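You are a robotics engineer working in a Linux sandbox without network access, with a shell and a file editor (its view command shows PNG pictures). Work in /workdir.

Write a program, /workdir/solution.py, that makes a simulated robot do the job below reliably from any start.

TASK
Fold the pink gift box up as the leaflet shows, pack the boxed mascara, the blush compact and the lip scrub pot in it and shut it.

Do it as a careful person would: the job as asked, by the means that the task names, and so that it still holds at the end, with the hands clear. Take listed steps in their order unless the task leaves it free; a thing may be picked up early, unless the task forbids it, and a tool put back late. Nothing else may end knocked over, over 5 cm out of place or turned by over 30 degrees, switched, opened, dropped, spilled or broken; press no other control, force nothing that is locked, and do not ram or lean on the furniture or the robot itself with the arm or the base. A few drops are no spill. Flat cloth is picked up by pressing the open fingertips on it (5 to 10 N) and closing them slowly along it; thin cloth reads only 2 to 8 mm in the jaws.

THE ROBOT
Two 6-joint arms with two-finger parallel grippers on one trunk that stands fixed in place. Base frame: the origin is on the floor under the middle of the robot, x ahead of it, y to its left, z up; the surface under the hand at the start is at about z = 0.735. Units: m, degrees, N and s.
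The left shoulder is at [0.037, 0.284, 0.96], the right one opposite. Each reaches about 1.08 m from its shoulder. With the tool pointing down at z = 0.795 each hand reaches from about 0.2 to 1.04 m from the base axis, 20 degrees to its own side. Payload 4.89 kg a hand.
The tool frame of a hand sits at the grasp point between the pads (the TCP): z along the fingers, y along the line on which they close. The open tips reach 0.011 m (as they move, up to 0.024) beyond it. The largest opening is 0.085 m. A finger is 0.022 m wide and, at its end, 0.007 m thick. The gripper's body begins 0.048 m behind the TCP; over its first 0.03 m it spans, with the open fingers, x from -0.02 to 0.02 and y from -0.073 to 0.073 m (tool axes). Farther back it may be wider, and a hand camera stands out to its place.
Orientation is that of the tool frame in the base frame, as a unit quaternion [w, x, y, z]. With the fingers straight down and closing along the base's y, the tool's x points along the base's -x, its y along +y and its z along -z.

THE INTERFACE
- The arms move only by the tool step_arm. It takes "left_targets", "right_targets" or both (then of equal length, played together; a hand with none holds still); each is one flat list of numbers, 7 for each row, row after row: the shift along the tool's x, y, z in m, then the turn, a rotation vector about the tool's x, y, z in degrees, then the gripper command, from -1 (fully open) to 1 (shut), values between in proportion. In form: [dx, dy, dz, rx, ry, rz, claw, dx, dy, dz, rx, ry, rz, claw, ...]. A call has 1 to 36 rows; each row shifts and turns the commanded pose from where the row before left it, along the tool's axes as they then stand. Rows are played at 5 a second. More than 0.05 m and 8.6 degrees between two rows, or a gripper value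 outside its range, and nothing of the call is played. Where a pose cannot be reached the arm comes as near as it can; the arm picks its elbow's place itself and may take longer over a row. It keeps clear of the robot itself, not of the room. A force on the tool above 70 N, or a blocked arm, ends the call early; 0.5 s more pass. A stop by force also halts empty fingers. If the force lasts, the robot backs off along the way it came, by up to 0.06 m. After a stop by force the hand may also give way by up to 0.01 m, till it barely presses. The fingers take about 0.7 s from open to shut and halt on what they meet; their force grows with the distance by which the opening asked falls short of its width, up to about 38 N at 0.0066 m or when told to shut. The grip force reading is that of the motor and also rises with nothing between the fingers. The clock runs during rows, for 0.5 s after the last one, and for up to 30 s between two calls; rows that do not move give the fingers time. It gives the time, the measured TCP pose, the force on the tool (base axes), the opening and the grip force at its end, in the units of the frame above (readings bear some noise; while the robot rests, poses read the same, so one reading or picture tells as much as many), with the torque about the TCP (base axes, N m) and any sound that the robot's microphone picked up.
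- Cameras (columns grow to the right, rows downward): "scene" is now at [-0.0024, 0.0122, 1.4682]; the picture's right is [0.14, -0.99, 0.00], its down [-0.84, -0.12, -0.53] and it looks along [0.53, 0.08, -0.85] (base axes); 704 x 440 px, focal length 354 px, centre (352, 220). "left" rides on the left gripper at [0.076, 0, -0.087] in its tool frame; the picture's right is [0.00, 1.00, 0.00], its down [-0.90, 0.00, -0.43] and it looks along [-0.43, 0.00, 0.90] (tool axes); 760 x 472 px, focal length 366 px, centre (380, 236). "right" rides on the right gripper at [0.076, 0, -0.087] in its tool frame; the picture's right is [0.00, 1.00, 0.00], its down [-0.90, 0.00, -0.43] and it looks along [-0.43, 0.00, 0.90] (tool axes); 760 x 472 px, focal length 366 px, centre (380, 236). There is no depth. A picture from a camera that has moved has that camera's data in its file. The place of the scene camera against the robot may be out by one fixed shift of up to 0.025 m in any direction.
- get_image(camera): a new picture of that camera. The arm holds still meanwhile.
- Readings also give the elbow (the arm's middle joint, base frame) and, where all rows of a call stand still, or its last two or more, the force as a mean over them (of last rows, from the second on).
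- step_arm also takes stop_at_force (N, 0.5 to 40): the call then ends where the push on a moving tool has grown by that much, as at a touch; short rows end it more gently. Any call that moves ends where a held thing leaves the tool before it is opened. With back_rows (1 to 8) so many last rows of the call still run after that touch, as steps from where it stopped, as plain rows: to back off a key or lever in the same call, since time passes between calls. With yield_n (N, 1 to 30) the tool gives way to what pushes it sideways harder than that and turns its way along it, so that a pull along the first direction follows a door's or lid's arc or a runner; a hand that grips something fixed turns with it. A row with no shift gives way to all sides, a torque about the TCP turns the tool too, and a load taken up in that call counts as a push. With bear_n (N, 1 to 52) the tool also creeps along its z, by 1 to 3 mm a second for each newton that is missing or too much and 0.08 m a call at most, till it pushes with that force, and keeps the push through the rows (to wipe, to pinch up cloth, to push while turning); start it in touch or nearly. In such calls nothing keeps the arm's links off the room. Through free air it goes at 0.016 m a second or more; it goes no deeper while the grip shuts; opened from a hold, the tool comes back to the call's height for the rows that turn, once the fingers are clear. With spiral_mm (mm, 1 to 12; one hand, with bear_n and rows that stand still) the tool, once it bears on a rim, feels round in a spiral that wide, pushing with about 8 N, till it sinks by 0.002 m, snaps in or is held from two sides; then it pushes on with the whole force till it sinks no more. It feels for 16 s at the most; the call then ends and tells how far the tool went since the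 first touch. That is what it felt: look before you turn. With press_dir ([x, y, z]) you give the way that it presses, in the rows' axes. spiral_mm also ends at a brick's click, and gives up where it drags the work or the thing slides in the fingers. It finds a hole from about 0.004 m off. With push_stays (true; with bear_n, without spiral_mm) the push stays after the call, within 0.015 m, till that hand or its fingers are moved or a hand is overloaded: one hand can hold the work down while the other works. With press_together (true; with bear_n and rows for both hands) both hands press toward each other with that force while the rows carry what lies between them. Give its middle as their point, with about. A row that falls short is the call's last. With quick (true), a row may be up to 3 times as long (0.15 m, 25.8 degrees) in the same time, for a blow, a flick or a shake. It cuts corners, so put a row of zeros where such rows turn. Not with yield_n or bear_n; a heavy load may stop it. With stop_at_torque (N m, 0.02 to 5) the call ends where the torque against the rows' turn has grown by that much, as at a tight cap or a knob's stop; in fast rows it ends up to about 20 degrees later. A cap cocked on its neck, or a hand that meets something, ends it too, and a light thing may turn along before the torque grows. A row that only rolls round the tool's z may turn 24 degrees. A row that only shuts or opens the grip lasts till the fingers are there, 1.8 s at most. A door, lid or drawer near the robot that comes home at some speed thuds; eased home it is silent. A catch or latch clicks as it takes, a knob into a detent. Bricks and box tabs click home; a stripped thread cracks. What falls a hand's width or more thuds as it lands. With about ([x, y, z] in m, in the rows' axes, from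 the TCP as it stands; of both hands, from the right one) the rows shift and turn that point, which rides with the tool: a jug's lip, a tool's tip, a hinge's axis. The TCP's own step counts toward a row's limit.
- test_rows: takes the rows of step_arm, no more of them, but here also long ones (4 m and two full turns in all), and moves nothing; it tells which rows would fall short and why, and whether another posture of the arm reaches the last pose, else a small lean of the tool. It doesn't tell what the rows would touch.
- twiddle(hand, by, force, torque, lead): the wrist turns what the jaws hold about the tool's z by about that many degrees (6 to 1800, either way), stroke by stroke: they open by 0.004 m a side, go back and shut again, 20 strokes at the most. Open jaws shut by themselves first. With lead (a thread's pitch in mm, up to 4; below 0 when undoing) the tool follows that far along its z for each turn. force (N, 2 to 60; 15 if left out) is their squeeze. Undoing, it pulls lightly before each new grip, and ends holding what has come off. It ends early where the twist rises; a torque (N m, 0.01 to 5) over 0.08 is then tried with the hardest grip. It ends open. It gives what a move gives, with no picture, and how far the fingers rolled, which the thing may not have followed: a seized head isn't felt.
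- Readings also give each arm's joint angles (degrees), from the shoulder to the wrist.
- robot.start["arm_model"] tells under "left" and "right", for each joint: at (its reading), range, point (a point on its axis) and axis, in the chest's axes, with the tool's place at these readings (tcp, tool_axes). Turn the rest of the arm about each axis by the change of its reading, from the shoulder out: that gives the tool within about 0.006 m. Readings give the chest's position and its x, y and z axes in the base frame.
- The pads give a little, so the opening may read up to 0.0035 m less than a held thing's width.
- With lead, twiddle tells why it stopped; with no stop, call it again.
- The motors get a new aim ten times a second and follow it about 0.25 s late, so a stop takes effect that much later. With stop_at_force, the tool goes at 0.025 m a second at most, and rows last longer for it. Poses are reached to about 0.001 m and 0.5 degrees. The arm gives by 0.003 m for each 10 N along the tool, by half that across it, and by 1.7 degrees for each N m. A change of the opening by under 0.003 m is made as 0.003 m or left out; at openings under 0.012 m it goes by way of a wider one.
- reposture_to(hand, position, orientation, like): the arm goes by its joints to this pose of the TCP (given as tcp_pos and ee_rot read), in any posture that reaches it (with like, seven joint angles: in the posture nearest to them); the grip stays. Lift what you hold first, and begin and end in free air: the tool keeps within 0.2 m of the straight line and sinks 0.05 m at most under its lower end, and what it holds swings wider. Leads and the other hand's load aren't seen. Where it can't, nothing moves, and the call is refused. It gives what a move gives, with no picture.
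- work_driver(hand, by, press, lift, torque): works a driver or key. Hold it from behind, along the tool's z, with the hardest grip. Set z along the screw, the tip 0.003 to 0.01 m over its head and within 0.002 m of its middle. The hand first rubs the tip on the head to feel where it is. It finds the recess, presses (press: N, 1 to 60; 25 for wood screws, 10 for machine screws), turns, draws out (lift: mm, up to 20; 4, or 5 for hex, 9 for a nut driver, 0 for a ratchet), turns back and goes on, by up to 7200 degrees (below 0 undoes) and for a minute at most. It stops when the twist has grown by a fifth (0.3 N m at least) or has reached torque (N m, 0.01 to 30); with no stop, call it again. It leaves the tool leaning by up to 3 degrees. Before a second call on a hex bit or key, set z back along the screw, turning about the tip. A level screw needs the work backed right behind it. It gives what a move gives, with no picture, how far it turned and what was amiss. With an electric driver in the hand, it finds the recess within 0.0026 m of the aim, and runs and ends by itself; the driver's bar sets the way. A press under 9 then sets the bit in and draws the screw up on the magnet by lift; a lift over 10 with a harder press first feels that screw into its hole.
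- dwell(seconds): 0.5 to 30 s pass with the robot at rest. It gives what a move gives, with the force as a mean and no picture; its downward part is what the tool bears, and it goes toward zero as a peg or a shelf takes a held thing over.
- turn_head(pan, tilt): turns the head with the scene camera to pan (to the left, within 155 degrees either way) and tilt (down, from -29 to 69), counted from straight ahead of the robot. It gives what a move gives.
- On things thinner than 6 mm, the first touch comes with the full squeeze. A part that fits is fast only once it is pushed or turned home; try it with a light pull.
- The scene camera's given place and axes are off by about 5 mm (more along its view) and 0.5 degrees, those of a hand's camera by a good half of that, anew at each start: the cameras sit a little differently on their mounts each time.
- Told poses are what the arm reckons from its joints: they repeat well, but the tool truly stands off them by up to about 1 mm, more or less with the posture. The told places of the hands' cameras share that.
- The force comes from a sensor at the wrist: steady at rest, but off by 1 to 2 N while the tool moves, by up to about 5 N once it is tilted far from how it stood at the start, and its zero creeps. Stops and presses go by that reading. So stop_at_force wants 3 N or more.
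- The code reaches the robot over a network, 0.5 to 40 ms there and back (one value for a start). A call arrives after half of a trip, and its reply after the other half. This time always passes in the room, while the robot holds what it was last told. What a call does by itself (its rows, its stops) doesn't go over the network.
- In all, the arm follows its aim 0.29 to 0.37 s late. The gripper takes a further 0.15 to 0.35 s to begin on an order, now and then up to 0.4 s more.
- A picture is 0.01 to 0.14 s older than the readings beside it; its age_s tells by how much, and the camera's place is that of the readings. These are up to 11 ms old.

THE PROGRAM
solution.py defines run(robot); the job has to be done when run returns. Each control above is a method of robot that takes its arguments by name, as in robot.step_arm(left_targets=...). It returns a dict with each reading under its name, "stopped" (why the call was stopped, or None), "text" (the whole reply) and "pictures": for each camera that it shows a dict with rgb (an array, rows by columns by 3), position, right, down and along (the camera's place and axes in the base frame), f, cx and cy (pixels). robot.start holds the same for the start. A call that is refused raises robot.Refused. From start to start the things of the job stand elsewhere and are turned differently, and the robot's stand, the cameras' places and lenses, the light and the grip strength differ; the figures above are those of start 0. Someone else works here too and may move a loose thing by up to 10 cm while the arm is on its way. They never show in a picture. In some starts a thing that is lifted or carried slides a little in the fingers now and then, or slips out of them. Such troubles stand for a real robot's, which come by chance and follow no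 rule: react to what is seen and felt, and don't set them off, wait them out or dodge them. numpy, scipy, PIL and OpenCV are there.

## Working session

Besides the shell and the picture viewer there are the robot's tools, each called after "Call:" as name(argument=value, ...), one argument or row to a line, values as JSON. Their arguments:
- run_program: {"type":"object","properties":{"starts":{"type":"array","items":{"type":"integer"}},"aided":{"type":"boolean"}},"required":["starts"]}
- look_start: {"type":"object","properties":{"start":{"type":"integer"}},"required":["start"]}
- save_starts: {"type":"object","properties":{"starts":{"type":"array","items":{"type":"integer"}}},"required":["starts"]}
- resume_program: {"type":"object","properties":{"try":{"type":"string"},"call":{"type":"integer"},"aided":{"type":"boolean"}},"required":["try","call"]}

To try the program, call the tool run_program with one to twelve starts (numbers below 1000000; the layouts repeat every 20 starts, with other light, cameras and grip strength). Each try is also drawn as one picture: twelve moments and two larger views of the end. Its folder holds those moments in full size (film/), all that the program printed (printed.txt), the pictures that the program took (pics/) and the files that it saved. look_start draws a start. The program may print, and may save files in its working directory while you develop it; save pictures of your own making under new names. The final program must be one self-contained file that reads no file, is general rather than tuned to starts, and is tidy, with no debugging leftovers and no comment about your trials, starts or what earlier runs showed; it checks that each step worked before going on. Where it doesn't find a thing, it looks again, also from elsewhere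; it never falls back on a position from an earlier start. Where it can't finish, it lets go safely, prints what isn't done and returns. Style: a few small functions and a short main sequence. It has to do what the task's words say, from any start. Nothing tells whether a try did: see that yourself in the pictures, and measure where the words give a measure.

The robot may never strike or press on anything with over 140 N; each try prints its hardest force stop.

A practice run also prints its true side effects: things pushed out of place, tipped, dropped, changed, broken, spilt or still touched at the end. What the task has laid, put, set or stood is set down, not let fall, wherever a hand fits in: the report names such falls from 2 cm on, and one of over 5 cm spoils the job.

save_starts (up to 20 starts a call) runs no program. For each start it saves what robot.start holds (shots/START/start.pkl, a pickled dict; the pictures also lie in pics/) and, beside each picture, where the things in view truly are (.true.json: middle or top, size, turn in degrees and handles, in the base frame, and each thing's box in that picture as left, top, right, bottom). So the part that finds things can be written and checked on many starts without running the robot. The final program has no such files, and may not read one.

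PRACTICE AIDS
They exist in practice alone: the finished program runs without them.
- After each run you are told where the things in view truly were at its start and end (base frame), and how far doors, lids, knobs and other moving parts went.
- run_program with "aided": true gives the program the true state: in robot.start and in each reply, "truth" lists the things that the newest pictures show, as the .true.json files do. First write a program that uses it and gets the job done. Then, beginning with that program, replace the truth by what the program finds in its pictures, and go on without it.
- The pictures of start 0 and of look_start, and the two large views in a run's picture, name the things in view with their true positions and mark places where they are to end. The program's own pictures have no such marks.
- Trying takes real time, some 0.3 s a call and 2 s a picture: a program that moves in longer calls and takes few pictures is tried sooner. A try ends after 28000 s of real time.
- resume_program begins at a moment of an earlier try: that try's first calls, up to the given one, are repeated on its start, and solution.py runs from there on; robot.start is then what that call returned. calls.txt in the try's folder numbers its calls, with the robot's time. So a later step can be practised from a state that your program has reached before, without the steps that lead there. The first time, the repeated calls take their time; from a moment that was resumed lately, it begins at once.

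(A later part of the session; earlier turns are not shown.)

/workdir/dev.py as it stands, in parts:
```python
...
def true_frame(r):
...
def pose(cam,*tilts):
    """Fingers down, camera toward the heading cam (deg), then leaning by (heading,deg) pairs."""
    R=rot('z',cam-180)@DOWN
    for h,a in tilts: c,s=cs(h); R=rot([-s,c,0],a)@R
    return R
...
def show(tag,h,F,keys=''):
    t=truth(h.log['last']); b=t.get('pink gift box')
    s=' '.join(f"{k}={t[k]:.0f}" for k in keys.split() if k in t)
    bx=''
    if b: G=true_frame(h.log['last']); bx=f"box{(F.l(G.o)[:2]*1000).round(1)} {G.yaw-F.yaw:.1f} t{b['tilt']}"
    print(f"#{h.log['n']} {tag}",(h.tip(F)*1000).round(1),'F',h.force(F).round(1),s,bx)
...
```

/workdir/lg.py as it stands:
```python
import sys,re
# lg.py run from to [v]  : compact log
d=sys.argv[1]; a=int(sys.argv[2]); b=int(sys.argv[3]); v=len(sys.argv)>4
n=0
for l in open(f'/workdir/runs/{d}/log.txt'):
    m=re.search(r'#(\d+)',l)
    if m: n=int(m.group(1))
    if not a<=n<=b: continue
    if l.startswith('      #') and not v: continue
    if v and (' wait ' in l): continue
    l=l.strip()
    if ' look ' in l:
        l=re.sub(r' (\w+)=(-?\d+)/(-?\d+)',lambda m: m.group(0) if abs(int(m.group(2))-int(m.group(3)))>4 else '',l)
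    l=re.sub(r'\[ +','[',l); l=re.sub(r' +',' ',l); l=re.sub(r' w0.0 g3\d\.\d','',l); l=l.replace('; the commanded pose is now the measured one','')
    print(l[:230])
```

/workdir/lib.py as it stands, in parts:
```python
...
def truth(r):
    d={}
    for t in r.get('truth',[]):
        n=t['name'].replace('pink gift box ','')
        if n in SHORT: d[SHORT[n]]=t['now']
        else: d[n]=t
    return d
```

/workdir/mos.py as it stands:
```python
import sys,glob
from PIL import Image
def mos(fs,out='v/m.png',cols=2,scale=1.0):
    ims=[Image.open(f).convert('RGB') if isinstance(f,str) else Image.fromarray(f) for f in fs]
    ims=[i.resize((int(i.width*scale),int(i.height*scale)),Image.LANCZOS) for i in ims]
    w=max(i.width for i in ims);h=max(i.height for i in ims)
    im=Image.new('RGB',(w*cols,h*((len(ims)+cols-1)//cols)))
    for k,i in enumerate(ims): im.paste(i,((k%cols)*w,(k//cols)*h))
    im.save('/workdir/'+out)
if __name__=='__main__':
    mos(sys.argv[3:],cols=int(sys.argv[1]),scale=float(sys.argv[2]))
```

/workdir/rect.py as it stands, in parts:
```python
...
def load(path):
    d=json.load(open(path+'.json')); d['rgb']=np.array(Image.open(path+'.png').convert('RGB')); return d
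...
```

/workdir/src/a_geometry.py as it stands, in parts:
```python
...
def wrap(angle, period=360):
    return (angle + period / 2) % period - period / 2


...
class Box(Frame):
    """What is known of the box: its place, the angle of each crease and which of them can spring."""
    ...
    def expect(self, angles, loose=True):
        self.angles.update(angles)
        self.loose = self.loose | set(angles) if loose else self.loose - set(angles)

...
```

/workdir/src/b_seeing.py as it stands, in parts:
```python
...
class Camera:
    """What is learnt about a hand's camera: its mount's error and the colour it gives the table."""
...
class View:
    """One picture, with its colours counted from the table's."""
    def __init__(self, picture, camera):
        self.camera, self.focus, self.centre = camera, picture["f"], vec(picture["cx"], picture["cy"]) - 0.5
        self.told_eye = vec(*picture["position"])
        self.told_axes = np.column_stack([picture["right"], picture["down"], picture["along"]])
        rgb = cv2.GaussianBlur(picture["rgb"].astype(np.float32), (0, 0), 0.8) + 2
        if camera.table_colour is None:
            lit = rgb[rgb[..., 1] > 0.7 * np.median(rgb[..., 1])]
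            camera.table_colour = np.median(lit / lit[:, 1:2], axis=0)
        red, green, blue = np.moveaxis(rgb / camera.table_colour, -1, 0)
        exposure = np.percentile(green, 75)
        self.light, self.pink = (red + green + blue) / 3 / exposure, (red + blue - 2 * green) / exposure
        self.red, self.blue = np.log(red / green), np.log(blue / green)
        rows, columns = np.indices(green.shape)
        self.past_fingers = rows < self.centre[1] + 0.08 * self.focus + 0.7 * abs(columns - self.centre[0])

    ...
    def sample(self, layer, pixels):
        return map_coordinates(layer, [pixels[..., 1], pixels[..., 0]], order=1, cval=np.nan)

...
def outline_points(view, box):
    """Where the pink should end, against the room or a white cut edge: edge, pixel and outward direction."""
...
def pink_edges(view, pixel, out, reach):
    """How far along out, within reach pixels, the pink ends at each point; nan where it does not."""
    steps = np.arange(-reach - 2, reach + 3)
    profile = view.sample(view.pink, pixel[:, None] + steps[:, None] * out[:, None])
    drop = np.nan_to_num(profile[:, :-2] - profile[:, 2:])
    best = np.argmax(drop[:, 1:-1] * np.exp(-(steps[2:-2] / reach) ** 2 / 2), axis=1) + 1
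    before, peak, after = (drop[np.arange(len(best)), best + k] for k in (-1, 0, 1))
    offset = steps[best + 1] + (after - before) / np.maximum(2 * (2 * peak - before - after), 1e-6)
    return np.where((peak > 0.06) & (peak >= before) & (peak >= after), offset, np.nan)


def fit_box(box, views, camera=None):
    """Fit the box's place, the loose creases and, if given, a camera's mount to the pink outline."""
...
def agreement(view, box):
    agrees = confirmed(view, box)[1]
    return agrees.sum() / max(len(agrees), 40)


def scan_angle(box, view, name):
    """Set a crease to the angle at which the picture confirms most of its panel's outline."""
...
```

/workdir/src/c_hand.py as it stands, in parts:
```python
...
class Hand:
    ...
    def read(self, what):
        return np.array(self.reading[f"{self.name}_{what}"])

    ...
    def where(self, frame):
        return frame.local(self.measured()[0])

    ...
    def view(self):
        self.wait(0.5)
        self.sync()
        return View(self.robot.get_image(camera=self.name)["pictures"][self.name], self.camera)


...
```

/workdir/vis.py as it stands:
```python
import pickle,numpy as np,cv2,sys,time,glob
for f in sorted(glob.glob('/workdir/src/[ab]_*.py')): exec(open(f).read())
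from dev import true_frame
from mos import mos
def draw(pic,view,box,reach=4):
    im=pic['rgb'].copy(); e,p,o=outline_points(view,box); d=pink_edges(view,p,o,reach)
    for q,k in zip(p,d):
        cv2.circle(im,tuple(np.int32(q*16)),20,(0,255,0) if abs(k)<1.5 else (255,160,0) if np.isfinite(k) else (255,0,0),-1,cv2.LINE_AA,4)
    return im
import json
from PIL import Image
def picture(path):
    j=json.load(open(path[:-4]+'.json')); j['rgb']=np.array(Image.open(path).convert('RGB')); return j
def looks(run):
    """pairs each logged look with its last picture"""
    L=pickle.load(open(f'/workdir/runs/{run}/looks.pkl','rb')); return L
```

View /workdir/runs/058_start9/film.png

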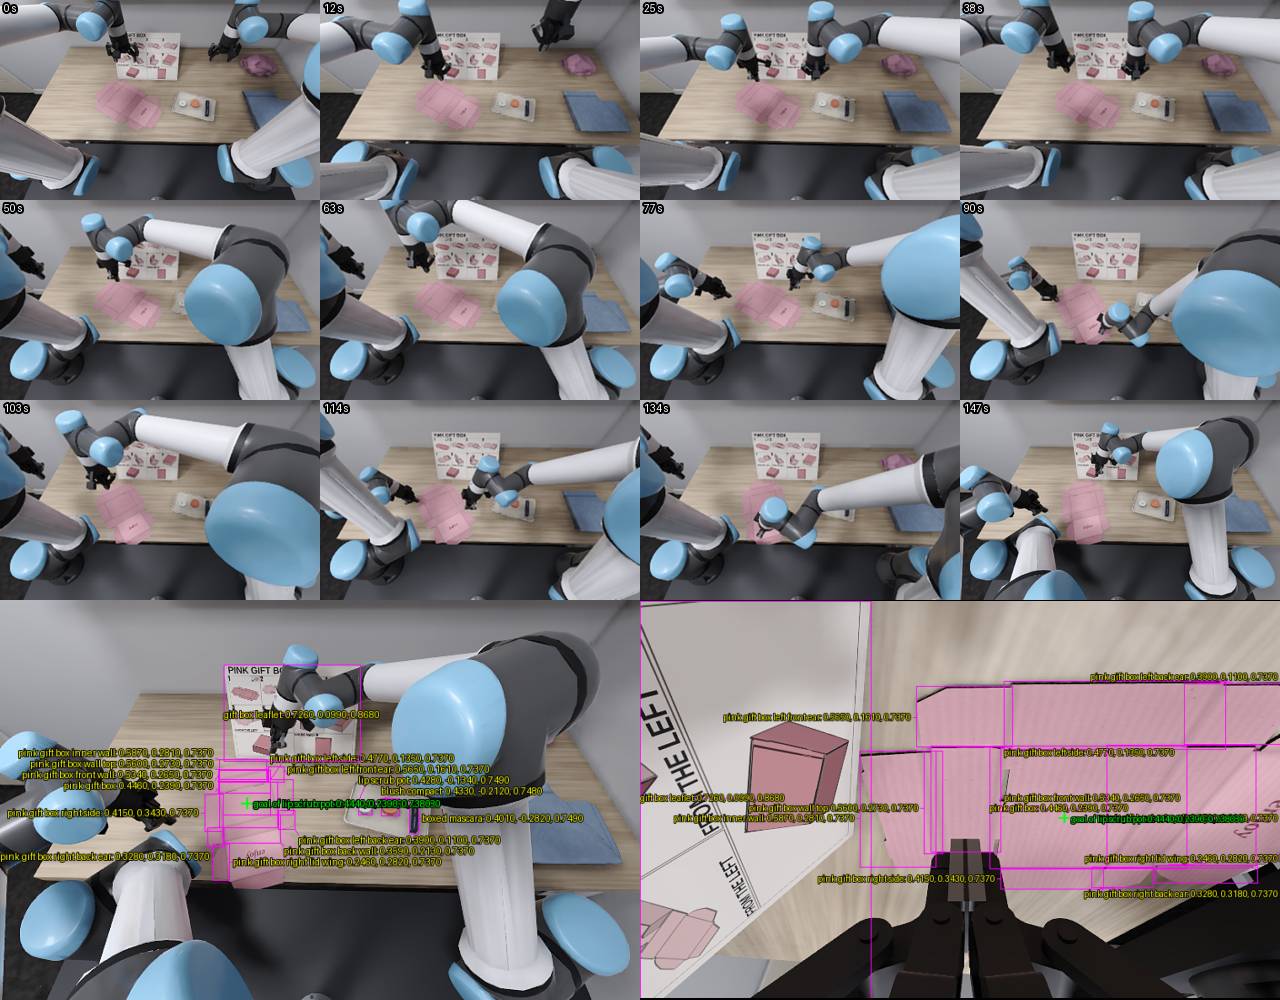

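```bash
cd /workdir; cat >> vis.py <<'EOF'
def look_pics(run):
    """each look with the pictures that it took (first one first)"""
    L=looks(run); fs=sorted(glob.glob(f'/workdir/runs/{run}/pics/*.png'),key=lambda f:int(f.split('/')[-1].split('_')[0])); fs=[f for f in fs if 'scene' not in f]
    pos=[np.array(json.load(open(f[:-4]+'.json'))['position']) for f in fs]; k=0
    for l in L:
        l['files']=[]
        for j in range(k,len(fs)):
            if l['hand'] in fs[j] and l['eye'] is not None and np.linalg.norm(pos[j]-l['eye'])<1e-6:
                l['files']=[f for f in fs[max(k,j-3):j+1] if l['hand'] in f]; l['last']=fs[j]; k=j+1; break
    return L
def setup(l,f):
    cam=Camera(); cam.mount=l['mount']; cam.table_colour=l['colour']; pic=picture(f)
    b=Box(*l['before'][0],l['before'][1]); b.loose=set(l['before'][2]); return pic,View(pic,cam),b
def drawc(pic,view,box):
    im=pic['rgb'].copy(); e,p,o=outline_points(view,box); d=pink_edges(view,p,o,6); inner=p-5*o
    shown=((view.sample(view.light,inner)>0.3)|(view.sample(view.pink,inner)>0.1))&(view.sample(view.past_fingers,p)>0)
    for q,k,s in zip(p,d,shown): cv2.circle(im,tuple(np.int32(q*16)),26,(80,80,255) if not s else (0,255,0) if abs(k)<3 else (255,0,0),-1,cv2.LINE_AA,4)
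    return im
EOF
cat > t.py <<'EOF'
from vis import *
import lib
ims=[]
for run,ns in (('058_start8',(357,376)),('058_start15',(465,481))):
    L=look_pics(run); print([l['n'] for l in L][-12:])
    for n in ns:
        l=min(L,key=lambda l:abs(l['n']-n)); pic,v,b=setup(l,l['files'][0] if l['n']!=481 else l['last'])
        t=lib.truth({'truth':l['truth']})
        if run=='058_start8': b.angles['base']=6
        for u in l['unsure']: scan_angle(b,v,u)
        fit_box(b,[v]); print(l['n'],l['files'],agreement(v,b),{k:round(b.angles[k]) for k in b.loose}); ims.append(cv2.resize(drawc(pic,v,b),(684,425),interpolation=cv2.INTER_AREA))
Image.fromarray(np.vstack([np.hstack(ims[:2]),np.hstack(ims[2:])])).save('v/a.png')
EOF
python t.py
```

```text
[304, 318, 325, 331, 347, 357, 360, 377, 387, 400, 410, 423]
357 ['/workdir/runs/058_start8/pics/403_left.png'] 0.6666666666666666 {'back wall': 5, 'right back ear': 90, 'lid': 3, 'left back ear': 92, 'flap': 77}
377 ['/workdir/runs/058_start8/pics/417_left.png', '/workdir/runs/058_start8/pics/420_left.png'] 0.48132780082987553 {'back wall': 7, 'right back ear': 90, 'lid': -1, 'left back ear': 94, 'flap': 85}
[530, 543, 558, 571, 584, 597, 610, 623, 636, 649, 659, 668]
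469 ['/workdir/runs/058_start15/pics/515_left.png', '/workdir/runs/058_start15/pics/518_left.png', '/workdir/runs/058_start15/pics/520_left.png'] 0.40625 {'back wall': 54, 'right back ear': 91, 'left wing': 98, 'lid': 8, 'right wing': 100, 'left back ear': 91, 'flap': 84}
481 ['/workdir/runs/058_start15/pics/522_left.png', '/workdir/runs/058_start15/pics/529_left.png', '/workdir/runs/058_start15/pics/532_left.png', '/workdir/runs/058_start15/pics/534_left.png'] 0.6241610738255033 {'back wall': 50, 'right back ear': 91, 'left wing': 96, 'lid': 11, 'right wing': 100, 'left back ear': 89, 'flap': 84}
```

View /workdir/v/a.png

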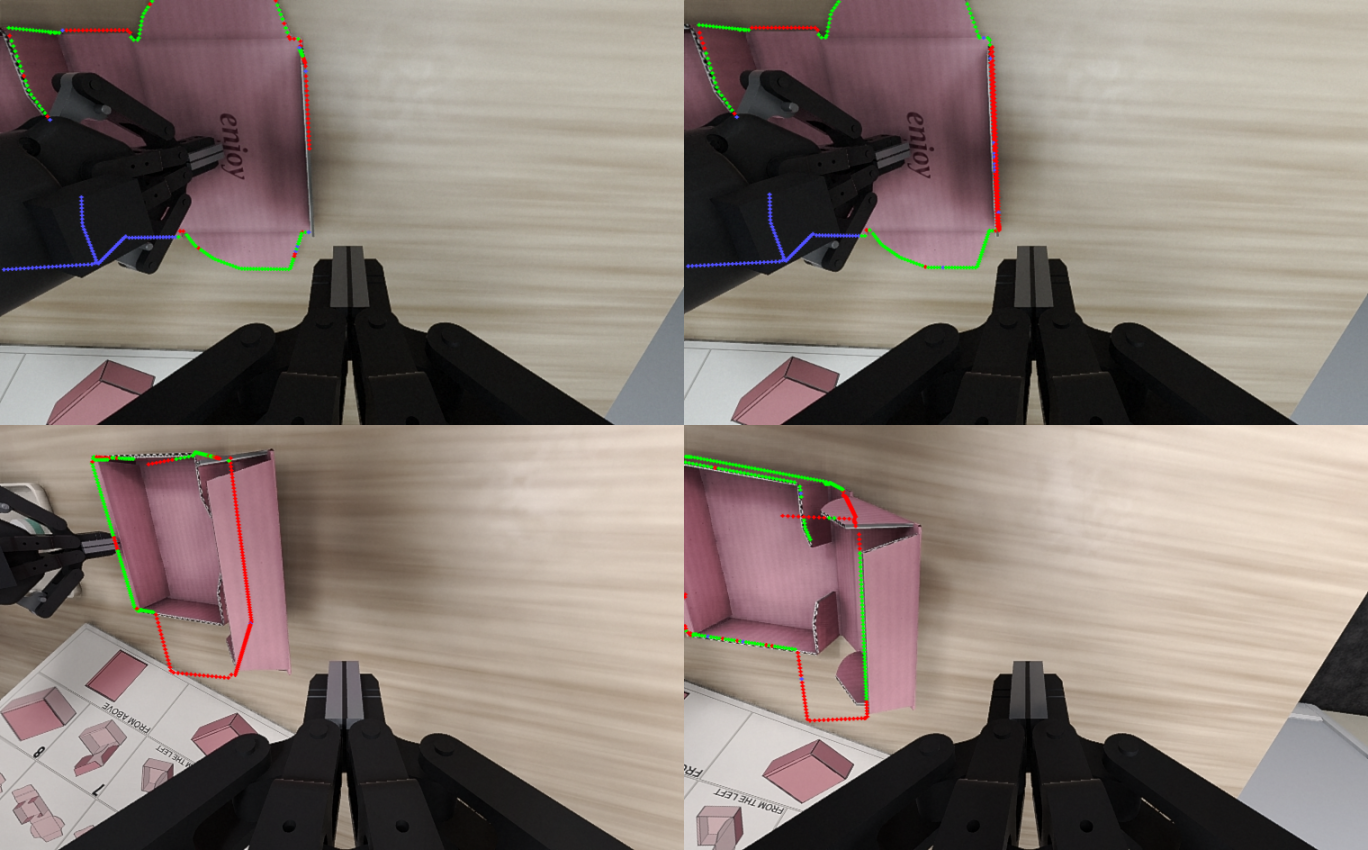

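```bash
cd /workdir; for s in 3 7 8 17; do grep -v '^      #' runs/058_start$s/log.txt | grep -A1 ' slide ' | grep -v '^--' | sed -E 's/tests.*//; s/ a=.*//; s/ +/ /g' | paste - - | cut -c1-130; done; grep -m2 '> ' runs/058_start17/log.txt | cut -c1-200; grep 'out of reach' runs/058_start17/log.txt | head -2 | cut -c1-200; for s in 3 7 8 15 17 0; do echo $s $(grep -v '^      #' runs/058_start$s/log.txt | grep -E 'look . [a-z]|==' | sed -E 's/.*look . ([a-z ,]*) \(.*/\1,/; s/^== ([0-9e]).*/|\1/; s/left /L/; s/right /R/'); done; for s in 3 7; do sed -n '/== 6/,$p' runs/058_start$s/log.txt | grep -v '^      #' | grep -E 'item|low|!|== end' | cut -c1-110; done
```

```text
 #45 slide [ 0.415 -0.017 12.502] -> [ 0.41 -0.02 0. ] 	 #61 102s look r (0.409,-0.022,-0.6)
 #247 slide [ 0.412 -0.023 -0.322] -> [ 0.4 0. -0.322] 	 #265 466s look r (0.402,-0.000,0.2)
 #449 slide [0.405 0. 0.432] -> [ 0.38 -0.02 0.432] 	 #467 778s look r (0.383,-0.017,0.4)
 #46 slide [ 0.434 0.191 11.786] -> [0.4 0.2 0. ] 	 #62 98s look r (0.408,0.198,1.4)
 #120 slide [0.412 0.198 1.997] -> [0.38 0.18 1.997] 	 #138 209s look r (0.381,0.183,2.0)
 #208 slide [0.382 0.182 1.508] -> [0.41 0.18 1.508] 	 #224 358s look r (0.409,0.182,1.6)
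 #242 slide [0.409 0.182 1.49 ] -> [0.39 0.18 1.49] 	 #260 421s look r (0.392,0.181,1.7)
 #438 slide [0.394 0.183 1.825] -> [0.41 0.16 1.825] 	 #454 710s look r (0.410,0.163,2.1)
 #491 slide [0.411 0.162 2.326] -> [0.38 0.16 2.326] 	 #509 793s look r (0.382,0.162,2.7)
 #47 slide [ 0.478 0.231 -28.706] -> [0.478 0.231 0. ] 	 #63 104s look r (0.480,0.233,3.3)
 #181 slide [0.481 0.233 3.245] -> [0.48 0.22 3.245] 	 #199 357s look r (0.481,0.221,3.4)
 #47 slide [ 0.408 0.139 16.605] -> [0.4 0.18 0. ] 	 #63 100s look r (0.414,0.170,3.0)
 #118 slide [0.418 0.17 4.446] -> [0.38 0.18 4.446] 	 #136 225s look r (0.383,0.181,5.1)
 #207 slide [0.384 0.181 4.294] -> [0.4 0.16 4.294] 	 #223 374s look r (0.400,0.164,4.6)
 #47 slide [ 0.408  0.139 16.605] -> [0.4  0.18 0.  ] tests 4 [[0.1, 0.17], [-0.11, -0.1]]
 #118 slide [0.418 0.17  4.446] -> [0.38  0.18  4.446] tests 9 [[0.0, 0.2], [0.0, -0.0]]
   #411 > right hand out of reach, approached as far as the arm can: row 6 (row 6: the arm would meet the other arm; short by 0.019 m and 0.0 degrees)
   #412 > right hand out of reach, approached as far as the arm can: row 1 (row 1: the arm would meet the other arm; short by 0.006 m and 0.0 degrees)
3 |0 |1 |2 Lside, Lside, Lside, Rside, Rside, Rside, |3 Rfront ear, Lfront ear, Lback ear, Rback ear, |4 inner wall, front wall, |5 flap, |6 flap, Lwing, Lwing, Lwing, Rwing, Rwing, Rwing, |7 back wall, |8 |9 lid, |e
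7 |0 |1 |2 Lside, Lside, Lside, Rside, Rside, |3 Rfront ear, Lfront ear, Lback ear, Rback ear, |4 inner wall, front wall, |5 flap, |6 flap, Lwing, Lwing, Rwing, Rwing, Rwing, |7 back wall, |8 |9 lid, |e
8 |0 |1 |2 Lside, Lside, Rside, Rside, |3 Rfront ear, Lfront ear, Lback ear, Rback ear, |4 inner wall, front wall, |5 flap, |6 flap, |e
15 |0 |1 |2 Lside, Lside, Rside, Rside, |3 Rfront ear, Lfront ear, Lback ear, Rback ear, |4 inner wall, front wall, |5 flap, |6 flap, flap, Lwing, Lwing, Rwing, Rwing, |7 |e
17 |0 |1 |2 Lside, Lside, Lside, Rside, Rside, |3 Rfront ear, Lfront ear, Lback ear, Rback ear, |4 inner wall, front wall, |5 flap, |6 flap, |e
0 |0 |1 |2 Lside, Lside, Rside, Rside, |3 Rfront ear, Lfront ear, Lback ear, Rback ear, |4 inner wall, front wall, |5 flap, |6 flap, |e
  #569 item blush compact None [0.37, -0.329, 0.748]
  #569 item lip scrub pot None [0.446, -0.312, 0.749]
  #575 item boxed mascara None [0.384, 0.023, 0.748]
  #590 item blush compact [ 0.356 -0.032  0.   ] [0.357, -0.028, 0.748]
  #590 item lip scrub pot [ 0.448 -0.318  0.   ] [0.446, -0.312, 0.749]
  #596 item boxed mascara None [0.384, 0.023, 0.748]
  #596 item blush compact None [0.357, -0.028, 0.748]
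  #611 item blush compact [ 0.356 -0.032  0.   ] [0.357, -0.028, 0.748]
== end #641 1112s real 1999s err(-0.3,-1.2,0.0) BW=86 FL=88/87 LBE=86 LW=95/100 LID=91/92 RBE=90 RW=95/100
  #608 item blush compact None [0.388, -0.166, 0.748]
  #608 item lip scrub pot None [0.318, -0.131, 0.749]
  #614 item boxed mascara None [0.385, 0.204, 0.748]
  #614 item lip scrub pot [ 0.322 -0.13   0.   ] [0.318, -0.131, 0.749]
  #629 item lip scrub pot None [0.318, -0.131, 0.749]
  #635 item boxed mascara None [0.385, 0.204, 0.748]
  #635 item blush compact None [0.36, 0.151, 0.748]
   low agreement 0.49 244 [0.384 0.165 2.126]
== end #683 1129s real 1846s err(0.8,-0.9,0.2) BW=88 FL=88/87 LBE=89 LW=95/99 LID=84/93 RBE=90 RW=95/98
```

```bash
cd /workdir; python lg.py 058_start3 70 112 v | cut -c1-100; python lg.py 058_start17 400 412 v | sed -E 's/ (LBE|RBE|LS|RS|LFE|RFE)=[-0-9/]+//g' | cut -c1-130; python lg.py 058_start3 510 548 v | grep -E 'press|look'| cut -c1-100
```

```text
#70 r move [-0.4 -90. 140.5] F[0.2 0.3 -0.9]
#72 116s look r (0.410,-0.023,-0.6) a=0.94/308 err(-0.4,-0.8,0.1)
#74 r move [-145.5 -0.1 7. ] F[0.4 0.5 0.1]
#75 r move [-145.8 -1. 4.8] F[1.3 0.5 0. ]
#76 r move [-141.2 -0.7 4.5] F[-0.2 -0.9 3.1]
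#77 r press [-137.3 -0.8 4.3] F[-9.8 1.3 4.9]
#78 r press [-135. -1.4 12.4] F[-9.7 -0.7 -1.1] LS=10
#79 r press [-129.3 -1.6 22. ] F[-9.1 -0.6 -0.5] LS=21
#80 r press [-117. -0.5 30.5] F[-0.1 0.9 0. ] LS=5
#81 r move [-141.4 -0.9 30. ] F[1.3 0.4 -0.5]
#82 r move [-141. -0.2 110.3] F[1. 0.5 -0.3]
#83 r move [0.4 -89. 140.9] F[0.6 0.3 -0.1]
#85 134s look r left side (0.413,-0.023,0.0) a=0.96/300 err(-1.0,-1.1,0.0)
#86 r move [-0. -90.3 139.6] F[-0.6 0.7 -0.5]
#88 136s look r (0.413,-0.023,-0.0) a=0.95/304 err(-0.7,-0.9,-0.0)
#90 r move [-145.5 -0.6 8.4] F[1.1 0.6 0.3]
#91 r move [-145.1 -1. 4.5] F[0.1 0.7 -0.1]
#92 r move [-140.7 -0.5 4.4] F[-0.3 -0.6 1.7]
#93 r press [-137.9 -1.2 4.5] F[-13.4 0.1 6.6]
#94 r press [-136.1 -1.2 13.5] F[-9.7 0.5 0. ] LS=15
#95 r press [-132.1 -1.3 22.9] F[-12.1 -0.9 1.2] LS=27
#96 r press [-125.3 -1. 33. ] F[-10. -0.2 3.7] LS=41
#97 r press [-116.4 -0.9 40.8] F[-6.7 -0.9 4.4] LS=57
#98 r move [-139.1 -0.2 40.1] F[-0. 0.8 -0.5] LS=25
#99 r move [-140.1 -0.3 109.8] F[0.4 0.7 -0.2]
#100 r move [-0. -90. 139.5] F[0.8 1.2 -0.3]
#102 156s look r left side (0.413,-0.023,0.1) a=0.95/295 err(-0.6,-0.8,0.1)
#103 r move [0.4 -89.7 139.7] F[-0.1 0.5 -0.3]
#105 159s look r (0.414,-0.023,0.1) a=0.94/291 err(-0.5,-0.7,0.1)
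#107 r move [-150.4 -2.3 4.6] F[0.8 0.3 -0.1]
#108 r move [-73.6 -32.3 30. ] F[-3.2 1.2 0.9] LS=126
#109 r move [-64.3 -32.4 21.1] F[-10.8 1.7 19. ] LS=147 LFE=-27 LBE=-27
#111 r move [-114.9 -33.3 45.1] F[0.7 0.9 -1. ] LS=92 LFE=-32 LBE=-32
#112 r move [-114. -32.3 109.8] F[0.6 0.3 -0.1]
#400 l move [-0.2 200.4 110.9] F[0.5 0.5 -0.9] w0.0 g16.9
#401 r move [0.2 69.6 139.1] F[-0.1 -1.5 -0.2] w0.0 g17.3
#403 675s look r (0.404,0.167,4.7) a=0.94/245 err(-1.3,-1.2,-0.2)
#405 l move [-0.1 199.7 12.8] F[0.2 0.5 -0.4] w0.0 g17.1
#406 l press [-0.1 199.9 6.5] F[-5.6 -3.6 34.5] w0.0 g11.1
#407 r move [0.1 69.5 140.9] F[-0.2 -1.6 -0.3] w0.0 g16.8
#409 680s look r (0.404,0.167,4.8) a=0.98/249 err(-1.3,-1.1,0.0)
#411 > right hand out of reach, approached as far as the arm can: row 6 (row 6: the arm would meet the other arm; short by 0.019 m
#411 r move [-118.9 177.3 103.5] F[0.2 -1.5 -0.6] w0.0 g16.9
#412 > right hand out of reach, approached as far as the arm can: row 1 (row 1: the arm would meet the other arm; short by 0.006 m
#412 r move [-118.6 177.2 103.7] F[0.1 -1.6 -0.4] w0.0 g16.8
#516 858s look r right wing (0.380,-0.019,-0.5) a=0.78/188 err(-1.5,-4.1,-0.3) FL=73/82
#523 868s look l (0.382,-0.013,-0.3) a=0.75/351 err(-0.0,1.8,-0.2) BW=5 FL=74/82 LW=99 LID=-2
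#526 r press [0.3 -65.4 52.1] F[-4. -0.1 22.5]
#529 874s look l (0.382,-0.014,-0.4) a=0.93/291 err(-0.2,1.2,-0.3) FL=74/82 LW=99 LID=2 RW=99
#543 918s look l back wall (0.384,-0.014,-0.5) a=0.87/341 err(0.6,0.0,-0.4) LW=99 LID=4 RW=99
#548 924s look r (0.382,-0.015,-0.3) a=0.76/206 err(-0.8,-0.8,-0.2) BW=42 LBE=87 RBE=88
```

```bash
cd /workdir; cat > t.py <<'EOF'
from vis import *
import lib
ims=[]
for run,ns in (('058_start7',(683,600)),('058_start3',(641,516))):
    L=look_pics(run)
    for n in ns:
        l=min(L,key=lambda l:abs(l['n']-n)); pic,v,b=setup(l,l['last'] if n!=683 else l['files'][-2])
        if n==516: b.angles['base']=6
        for u in l['unsure']: scan_angle(b,v,u)
        fit_box(b,[v]); print(l['n'],agreement(v,b),{k:round(b.angles[k]) for k in b.loose}); ims.append(cv2.resize(drawc(pic,v,b),(684,425),interpolation=cv2.INTER_AREA))
Image.fromarray(np.vstack([np.hstack(ims[:2]),np.hstack(ims[2:])])).save('v/a.png')
EOF
python t.py
```

```text
683 0.4897959183673469 {'lid': 88, 'right wing': 95, 'back wall': 86, 'left wing': 95, 'right back ear': 91, 'flap': 88, 'left back ear': 89}
590 0.8238095238095238 {'lid': 4, 'right wing': 96, 'back wall': 43, 'left wing': 97, 'right back ear': 90, 'flap': 84, 'left back ear': 87}
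641 0.6188524590163934 {'lid': 91, 'right wing': 95, 'back wall': 86, 'left wing': 95, 'right back ear': 90, 'flap': 88, 'left back ear': 86}
516 0.7777777777777778 {'lid': -3, 'right wing': 100, 'back wall': 8, 'left wing': 104, 'right back ear': 89, 'flap': 73, 'left back ear': 91}
```

View /workdir/v/a.png

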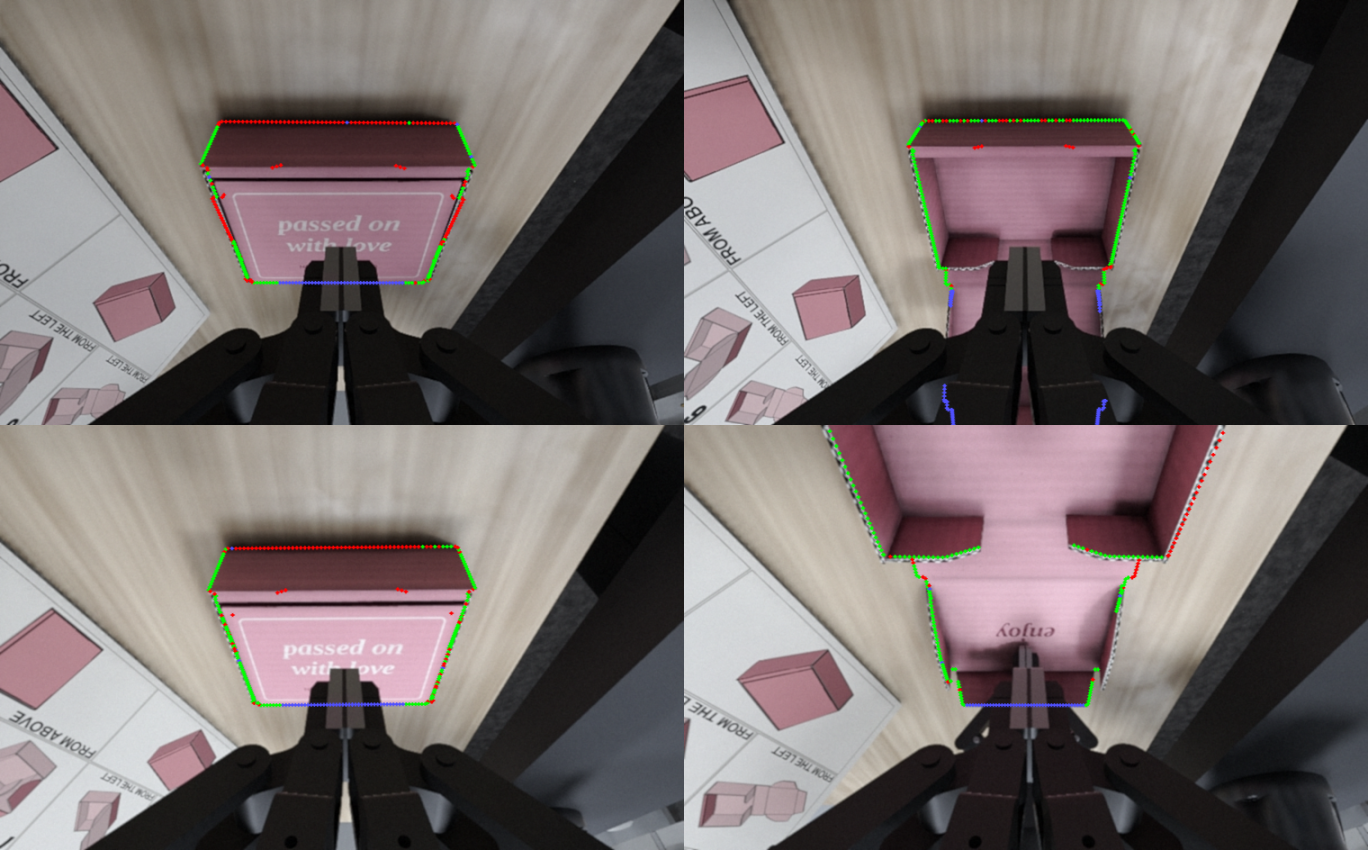

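```bash
cd /workdir; cat > reg.py <<'EOF'
# offline regression of the looks: python reg.py RUNS... ; variants through env V
import os; os.environ['OMP_NUM_THREADS']='1'; os.environ['OPENBLAS_NUM_THREADS']='1'
from vis import *
import vis, lib
from multiprocessing import Pool
SH=dict(lib.SHORT); SH.update({'flap':'FL','left wing':'LW','right wing':'RW'})
def one(l):
    pic,v,b=setup(l,l['last'])
    if l['after'][1]['base'] and 'base' not in b.loose: b.expect({'base':7.0})
    for u in l['unsure']: scan_angle(b,v,u)
    fit_box(b,[v]); t=lib.truth({'truth':l['truth']})
    if 'pink gift box' not in t: return None
    F=true_frame({'truth':l['truth']}); d=(b.origin-F.o)@b.axes*1000
    return dict(run=l['run'],n=l['n'],hand=l['hand'][0],a=agreement(v,b),d=(d[0],d[1],wrap(b.pose[2]-F.yaw)),ang={SH[k]:b.angles[k]-t[SH[k]] for k in b.loose if k in SH and SH[k] in t},u=l['unsure'])
if __name__=='__main__':
    L=[]
    for run in sys.argv[1:]:
        for l in look_pics(run):
            if l['files'] and np.linalg.norm(l['after'][0][:2]-l['before'][0][:2])<0.01: l['run']=run; L.append(l)
    R=[r for r in Pool(2).map(one,L) if r and abs(r['d'][1])<20]
    a=np.array([r['a'] for r in R]); d=np.array([r['d'] for r in R])
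    print(len(R),'agree pct',np.percentile(a,[0,3,10,50]).round(2),'rms',np.sqrt((d**2).mean(0)).round(2),'max',abs(d).max(0).round(1))
    for k in sorted({k for r in R for k in r['ang']}):
        e=np.array([r['ang'][k] for r in R if k in r['ang']]); print(k,f'{e.mean():.1f}+-{e.std():.1f}',end='; ')
    print(); print([(r['run'][9:],r['n'],r['hand'],round(float(r['a']),2)) for r in R if r['a']<0.68])
EOF
R="058_start3 058_start7 058_start8 058_start17 058_start0"; time python reg.py $R
python - <<'EOF'
p='/workdir/src/b_seeing.py'; s=open(p).read()
s=s.replace("        self.light, self.pink = (red + green + blue) / 3 / exposure, (red + blue - 2 * green) / exposure\n","        self.light = (red + green + blue) / 3 / exposure\n        self.pink = (red + blue - 2 * green) / exposure\n")
s=s.replace("    return np.where((peak > 0.06) & (peak >= before) & (peak >= after), offset, np.nan)","    least = 0.06 * np.clip(view.sample(view.light, pixel + offset[:, None] * out), 0.45, 1)\n    return np.where((peak > least) & (peak >= before) & (peak >= after), offset, np.nan)")
open(p,'w').write(s)
EOF
python reg.py $R
```

```text
249 agree pct [0.47 0.66 0.81 0.92] rms [1.1  1.36 0.2 ] max [2.8 8.4 1.3]
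BW -0.5+-2.1; FL -1.3+-2.8; FW 0.1+-0.5; IW -3.8+-1.6; LBE 0.1+-3.6; LFE -0.8+-4.8; LID 0.5+-2.2; LS 0.1+-1.1; LW -0.8+-1.9; RBE -3.3+-7.0; RFE -0.7+-0.4; RS 0.0+-0.4; RW -1.3+-1.5; WT 3.4+-2.0; 
[('3', 387, 'l', 0.68), ('3', 395, 'r', 0.66), ('3', 467, 'r', 0.55), ('3', 614, 'r', 0.61), ('3', 641, 'r', 0.62), ('7', 509, 'r', 0.61), ('7', 683, 'r', 0.66), ('8', 360, 'l', 0.61), ('17', 395, 'l', 0.47), ('0', 328, 'l', 0.54)]
249 agree pct [0.52 0.68 0.83 0.93] rms [1.1  1.37 0.19] max [2.6 8.5 1.1]
BW -0.5+-2.1; FL -1.4+-2.7; FW 0.2+-0.5; IW -3.8+-1.6; LBE 0.1+-3.5; LFE -0.8+-4.8; LID 0.7+-2.2; LS 0.2+-1.1; LW -0.7+-1.9; RBE -3.2+-6.9; RFE -0.8+-1.3; RS 0.2+-2.0; RW -1.2+-1.6; WT 3.4+-1.9; 
[('3', 387, 'l', 0.68), ('3', 395, 'r', 0.65), ('3', 467, 'r', 0.55), ('7', 509, 'r', 0.64), ('8', 357, 'l', 0.53), ('8', 360, 'l', 0.58), ('17', 395, 'l', 0.53), ('0', 328, 'l', 0.57)]
real	1m11.104s
user	2m18.285s
sys	0m1.244s
```

```bash
cd /workdir; cat > show.py <<'EOF'
# show.py RUN:N[:first] ... draws looks
from vis import *
import lib
ims=[]
for a in sys.argv[1:]:
    run,n,*first=a.split(':'); L=look_pics(run); l=min(L,key=lambda l:abs(l['n']-int(n))); pic,v,b=setup(l,l['files'][int(first[0])] if first else l['last'])
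    if l['after'][1]['base'] and 'base' not in b.loose: b.expect({'base':7.0})
    for u in l['unsure']: scan_angle(b,v,u)
    fit_box(b,[v]); t=lib.truth({'truth':l['truth']}); print(l['n'],round(agreement(v,b),2),b.pose.round(3),{k:round(b.angles[k]) for k in b.loose},{k:round(x) for k,x in t.items() if isinstance(x,float)}); ims.append(cv2.resize(drawc(pic,v,b),(608,378),interpolation=cv2.INTER_AREA))
if len(ims)%2: ims.append(ims[0]*0)
Image.fromarray(np.vstack([np.hstack(ims[i:i+2]) for i in range(0,len(ims),2)])).save('v/a.png')
EOF
python show.py 058_start3:467 058_start7:509
```

```text
467 0.55 [ 0.381 -0.023  0.34 ] {'right back ear': 89, 'flap': 83, 'left wing': 102, 'back wall': 11, 'lid': 2, 'left back ear': 89} {'FL': 82, 'LID': 0, 'LW': 100, 'LBE': 91, 'RBE': 90, 'RW': 0, 'BW': 5, 'WT': 89, 'LS': 91, 'RS': 90, 'IW': 90}
509 0.64 [0.383 0.157 3.374] {'right back ear': 92, 'flap': 81, 'left wing': 103, 'back wall': 9, 'lid': 4, 'left back ear': 90} {'FL': 82, 'LID': 0, 'LW': 99, 'LBE': 90, 'RBE': 91, 'RW': 0, 'BW': 4, 'WT': 91, 'LS': 90, 'RS': 89, 'IW': 88}
```

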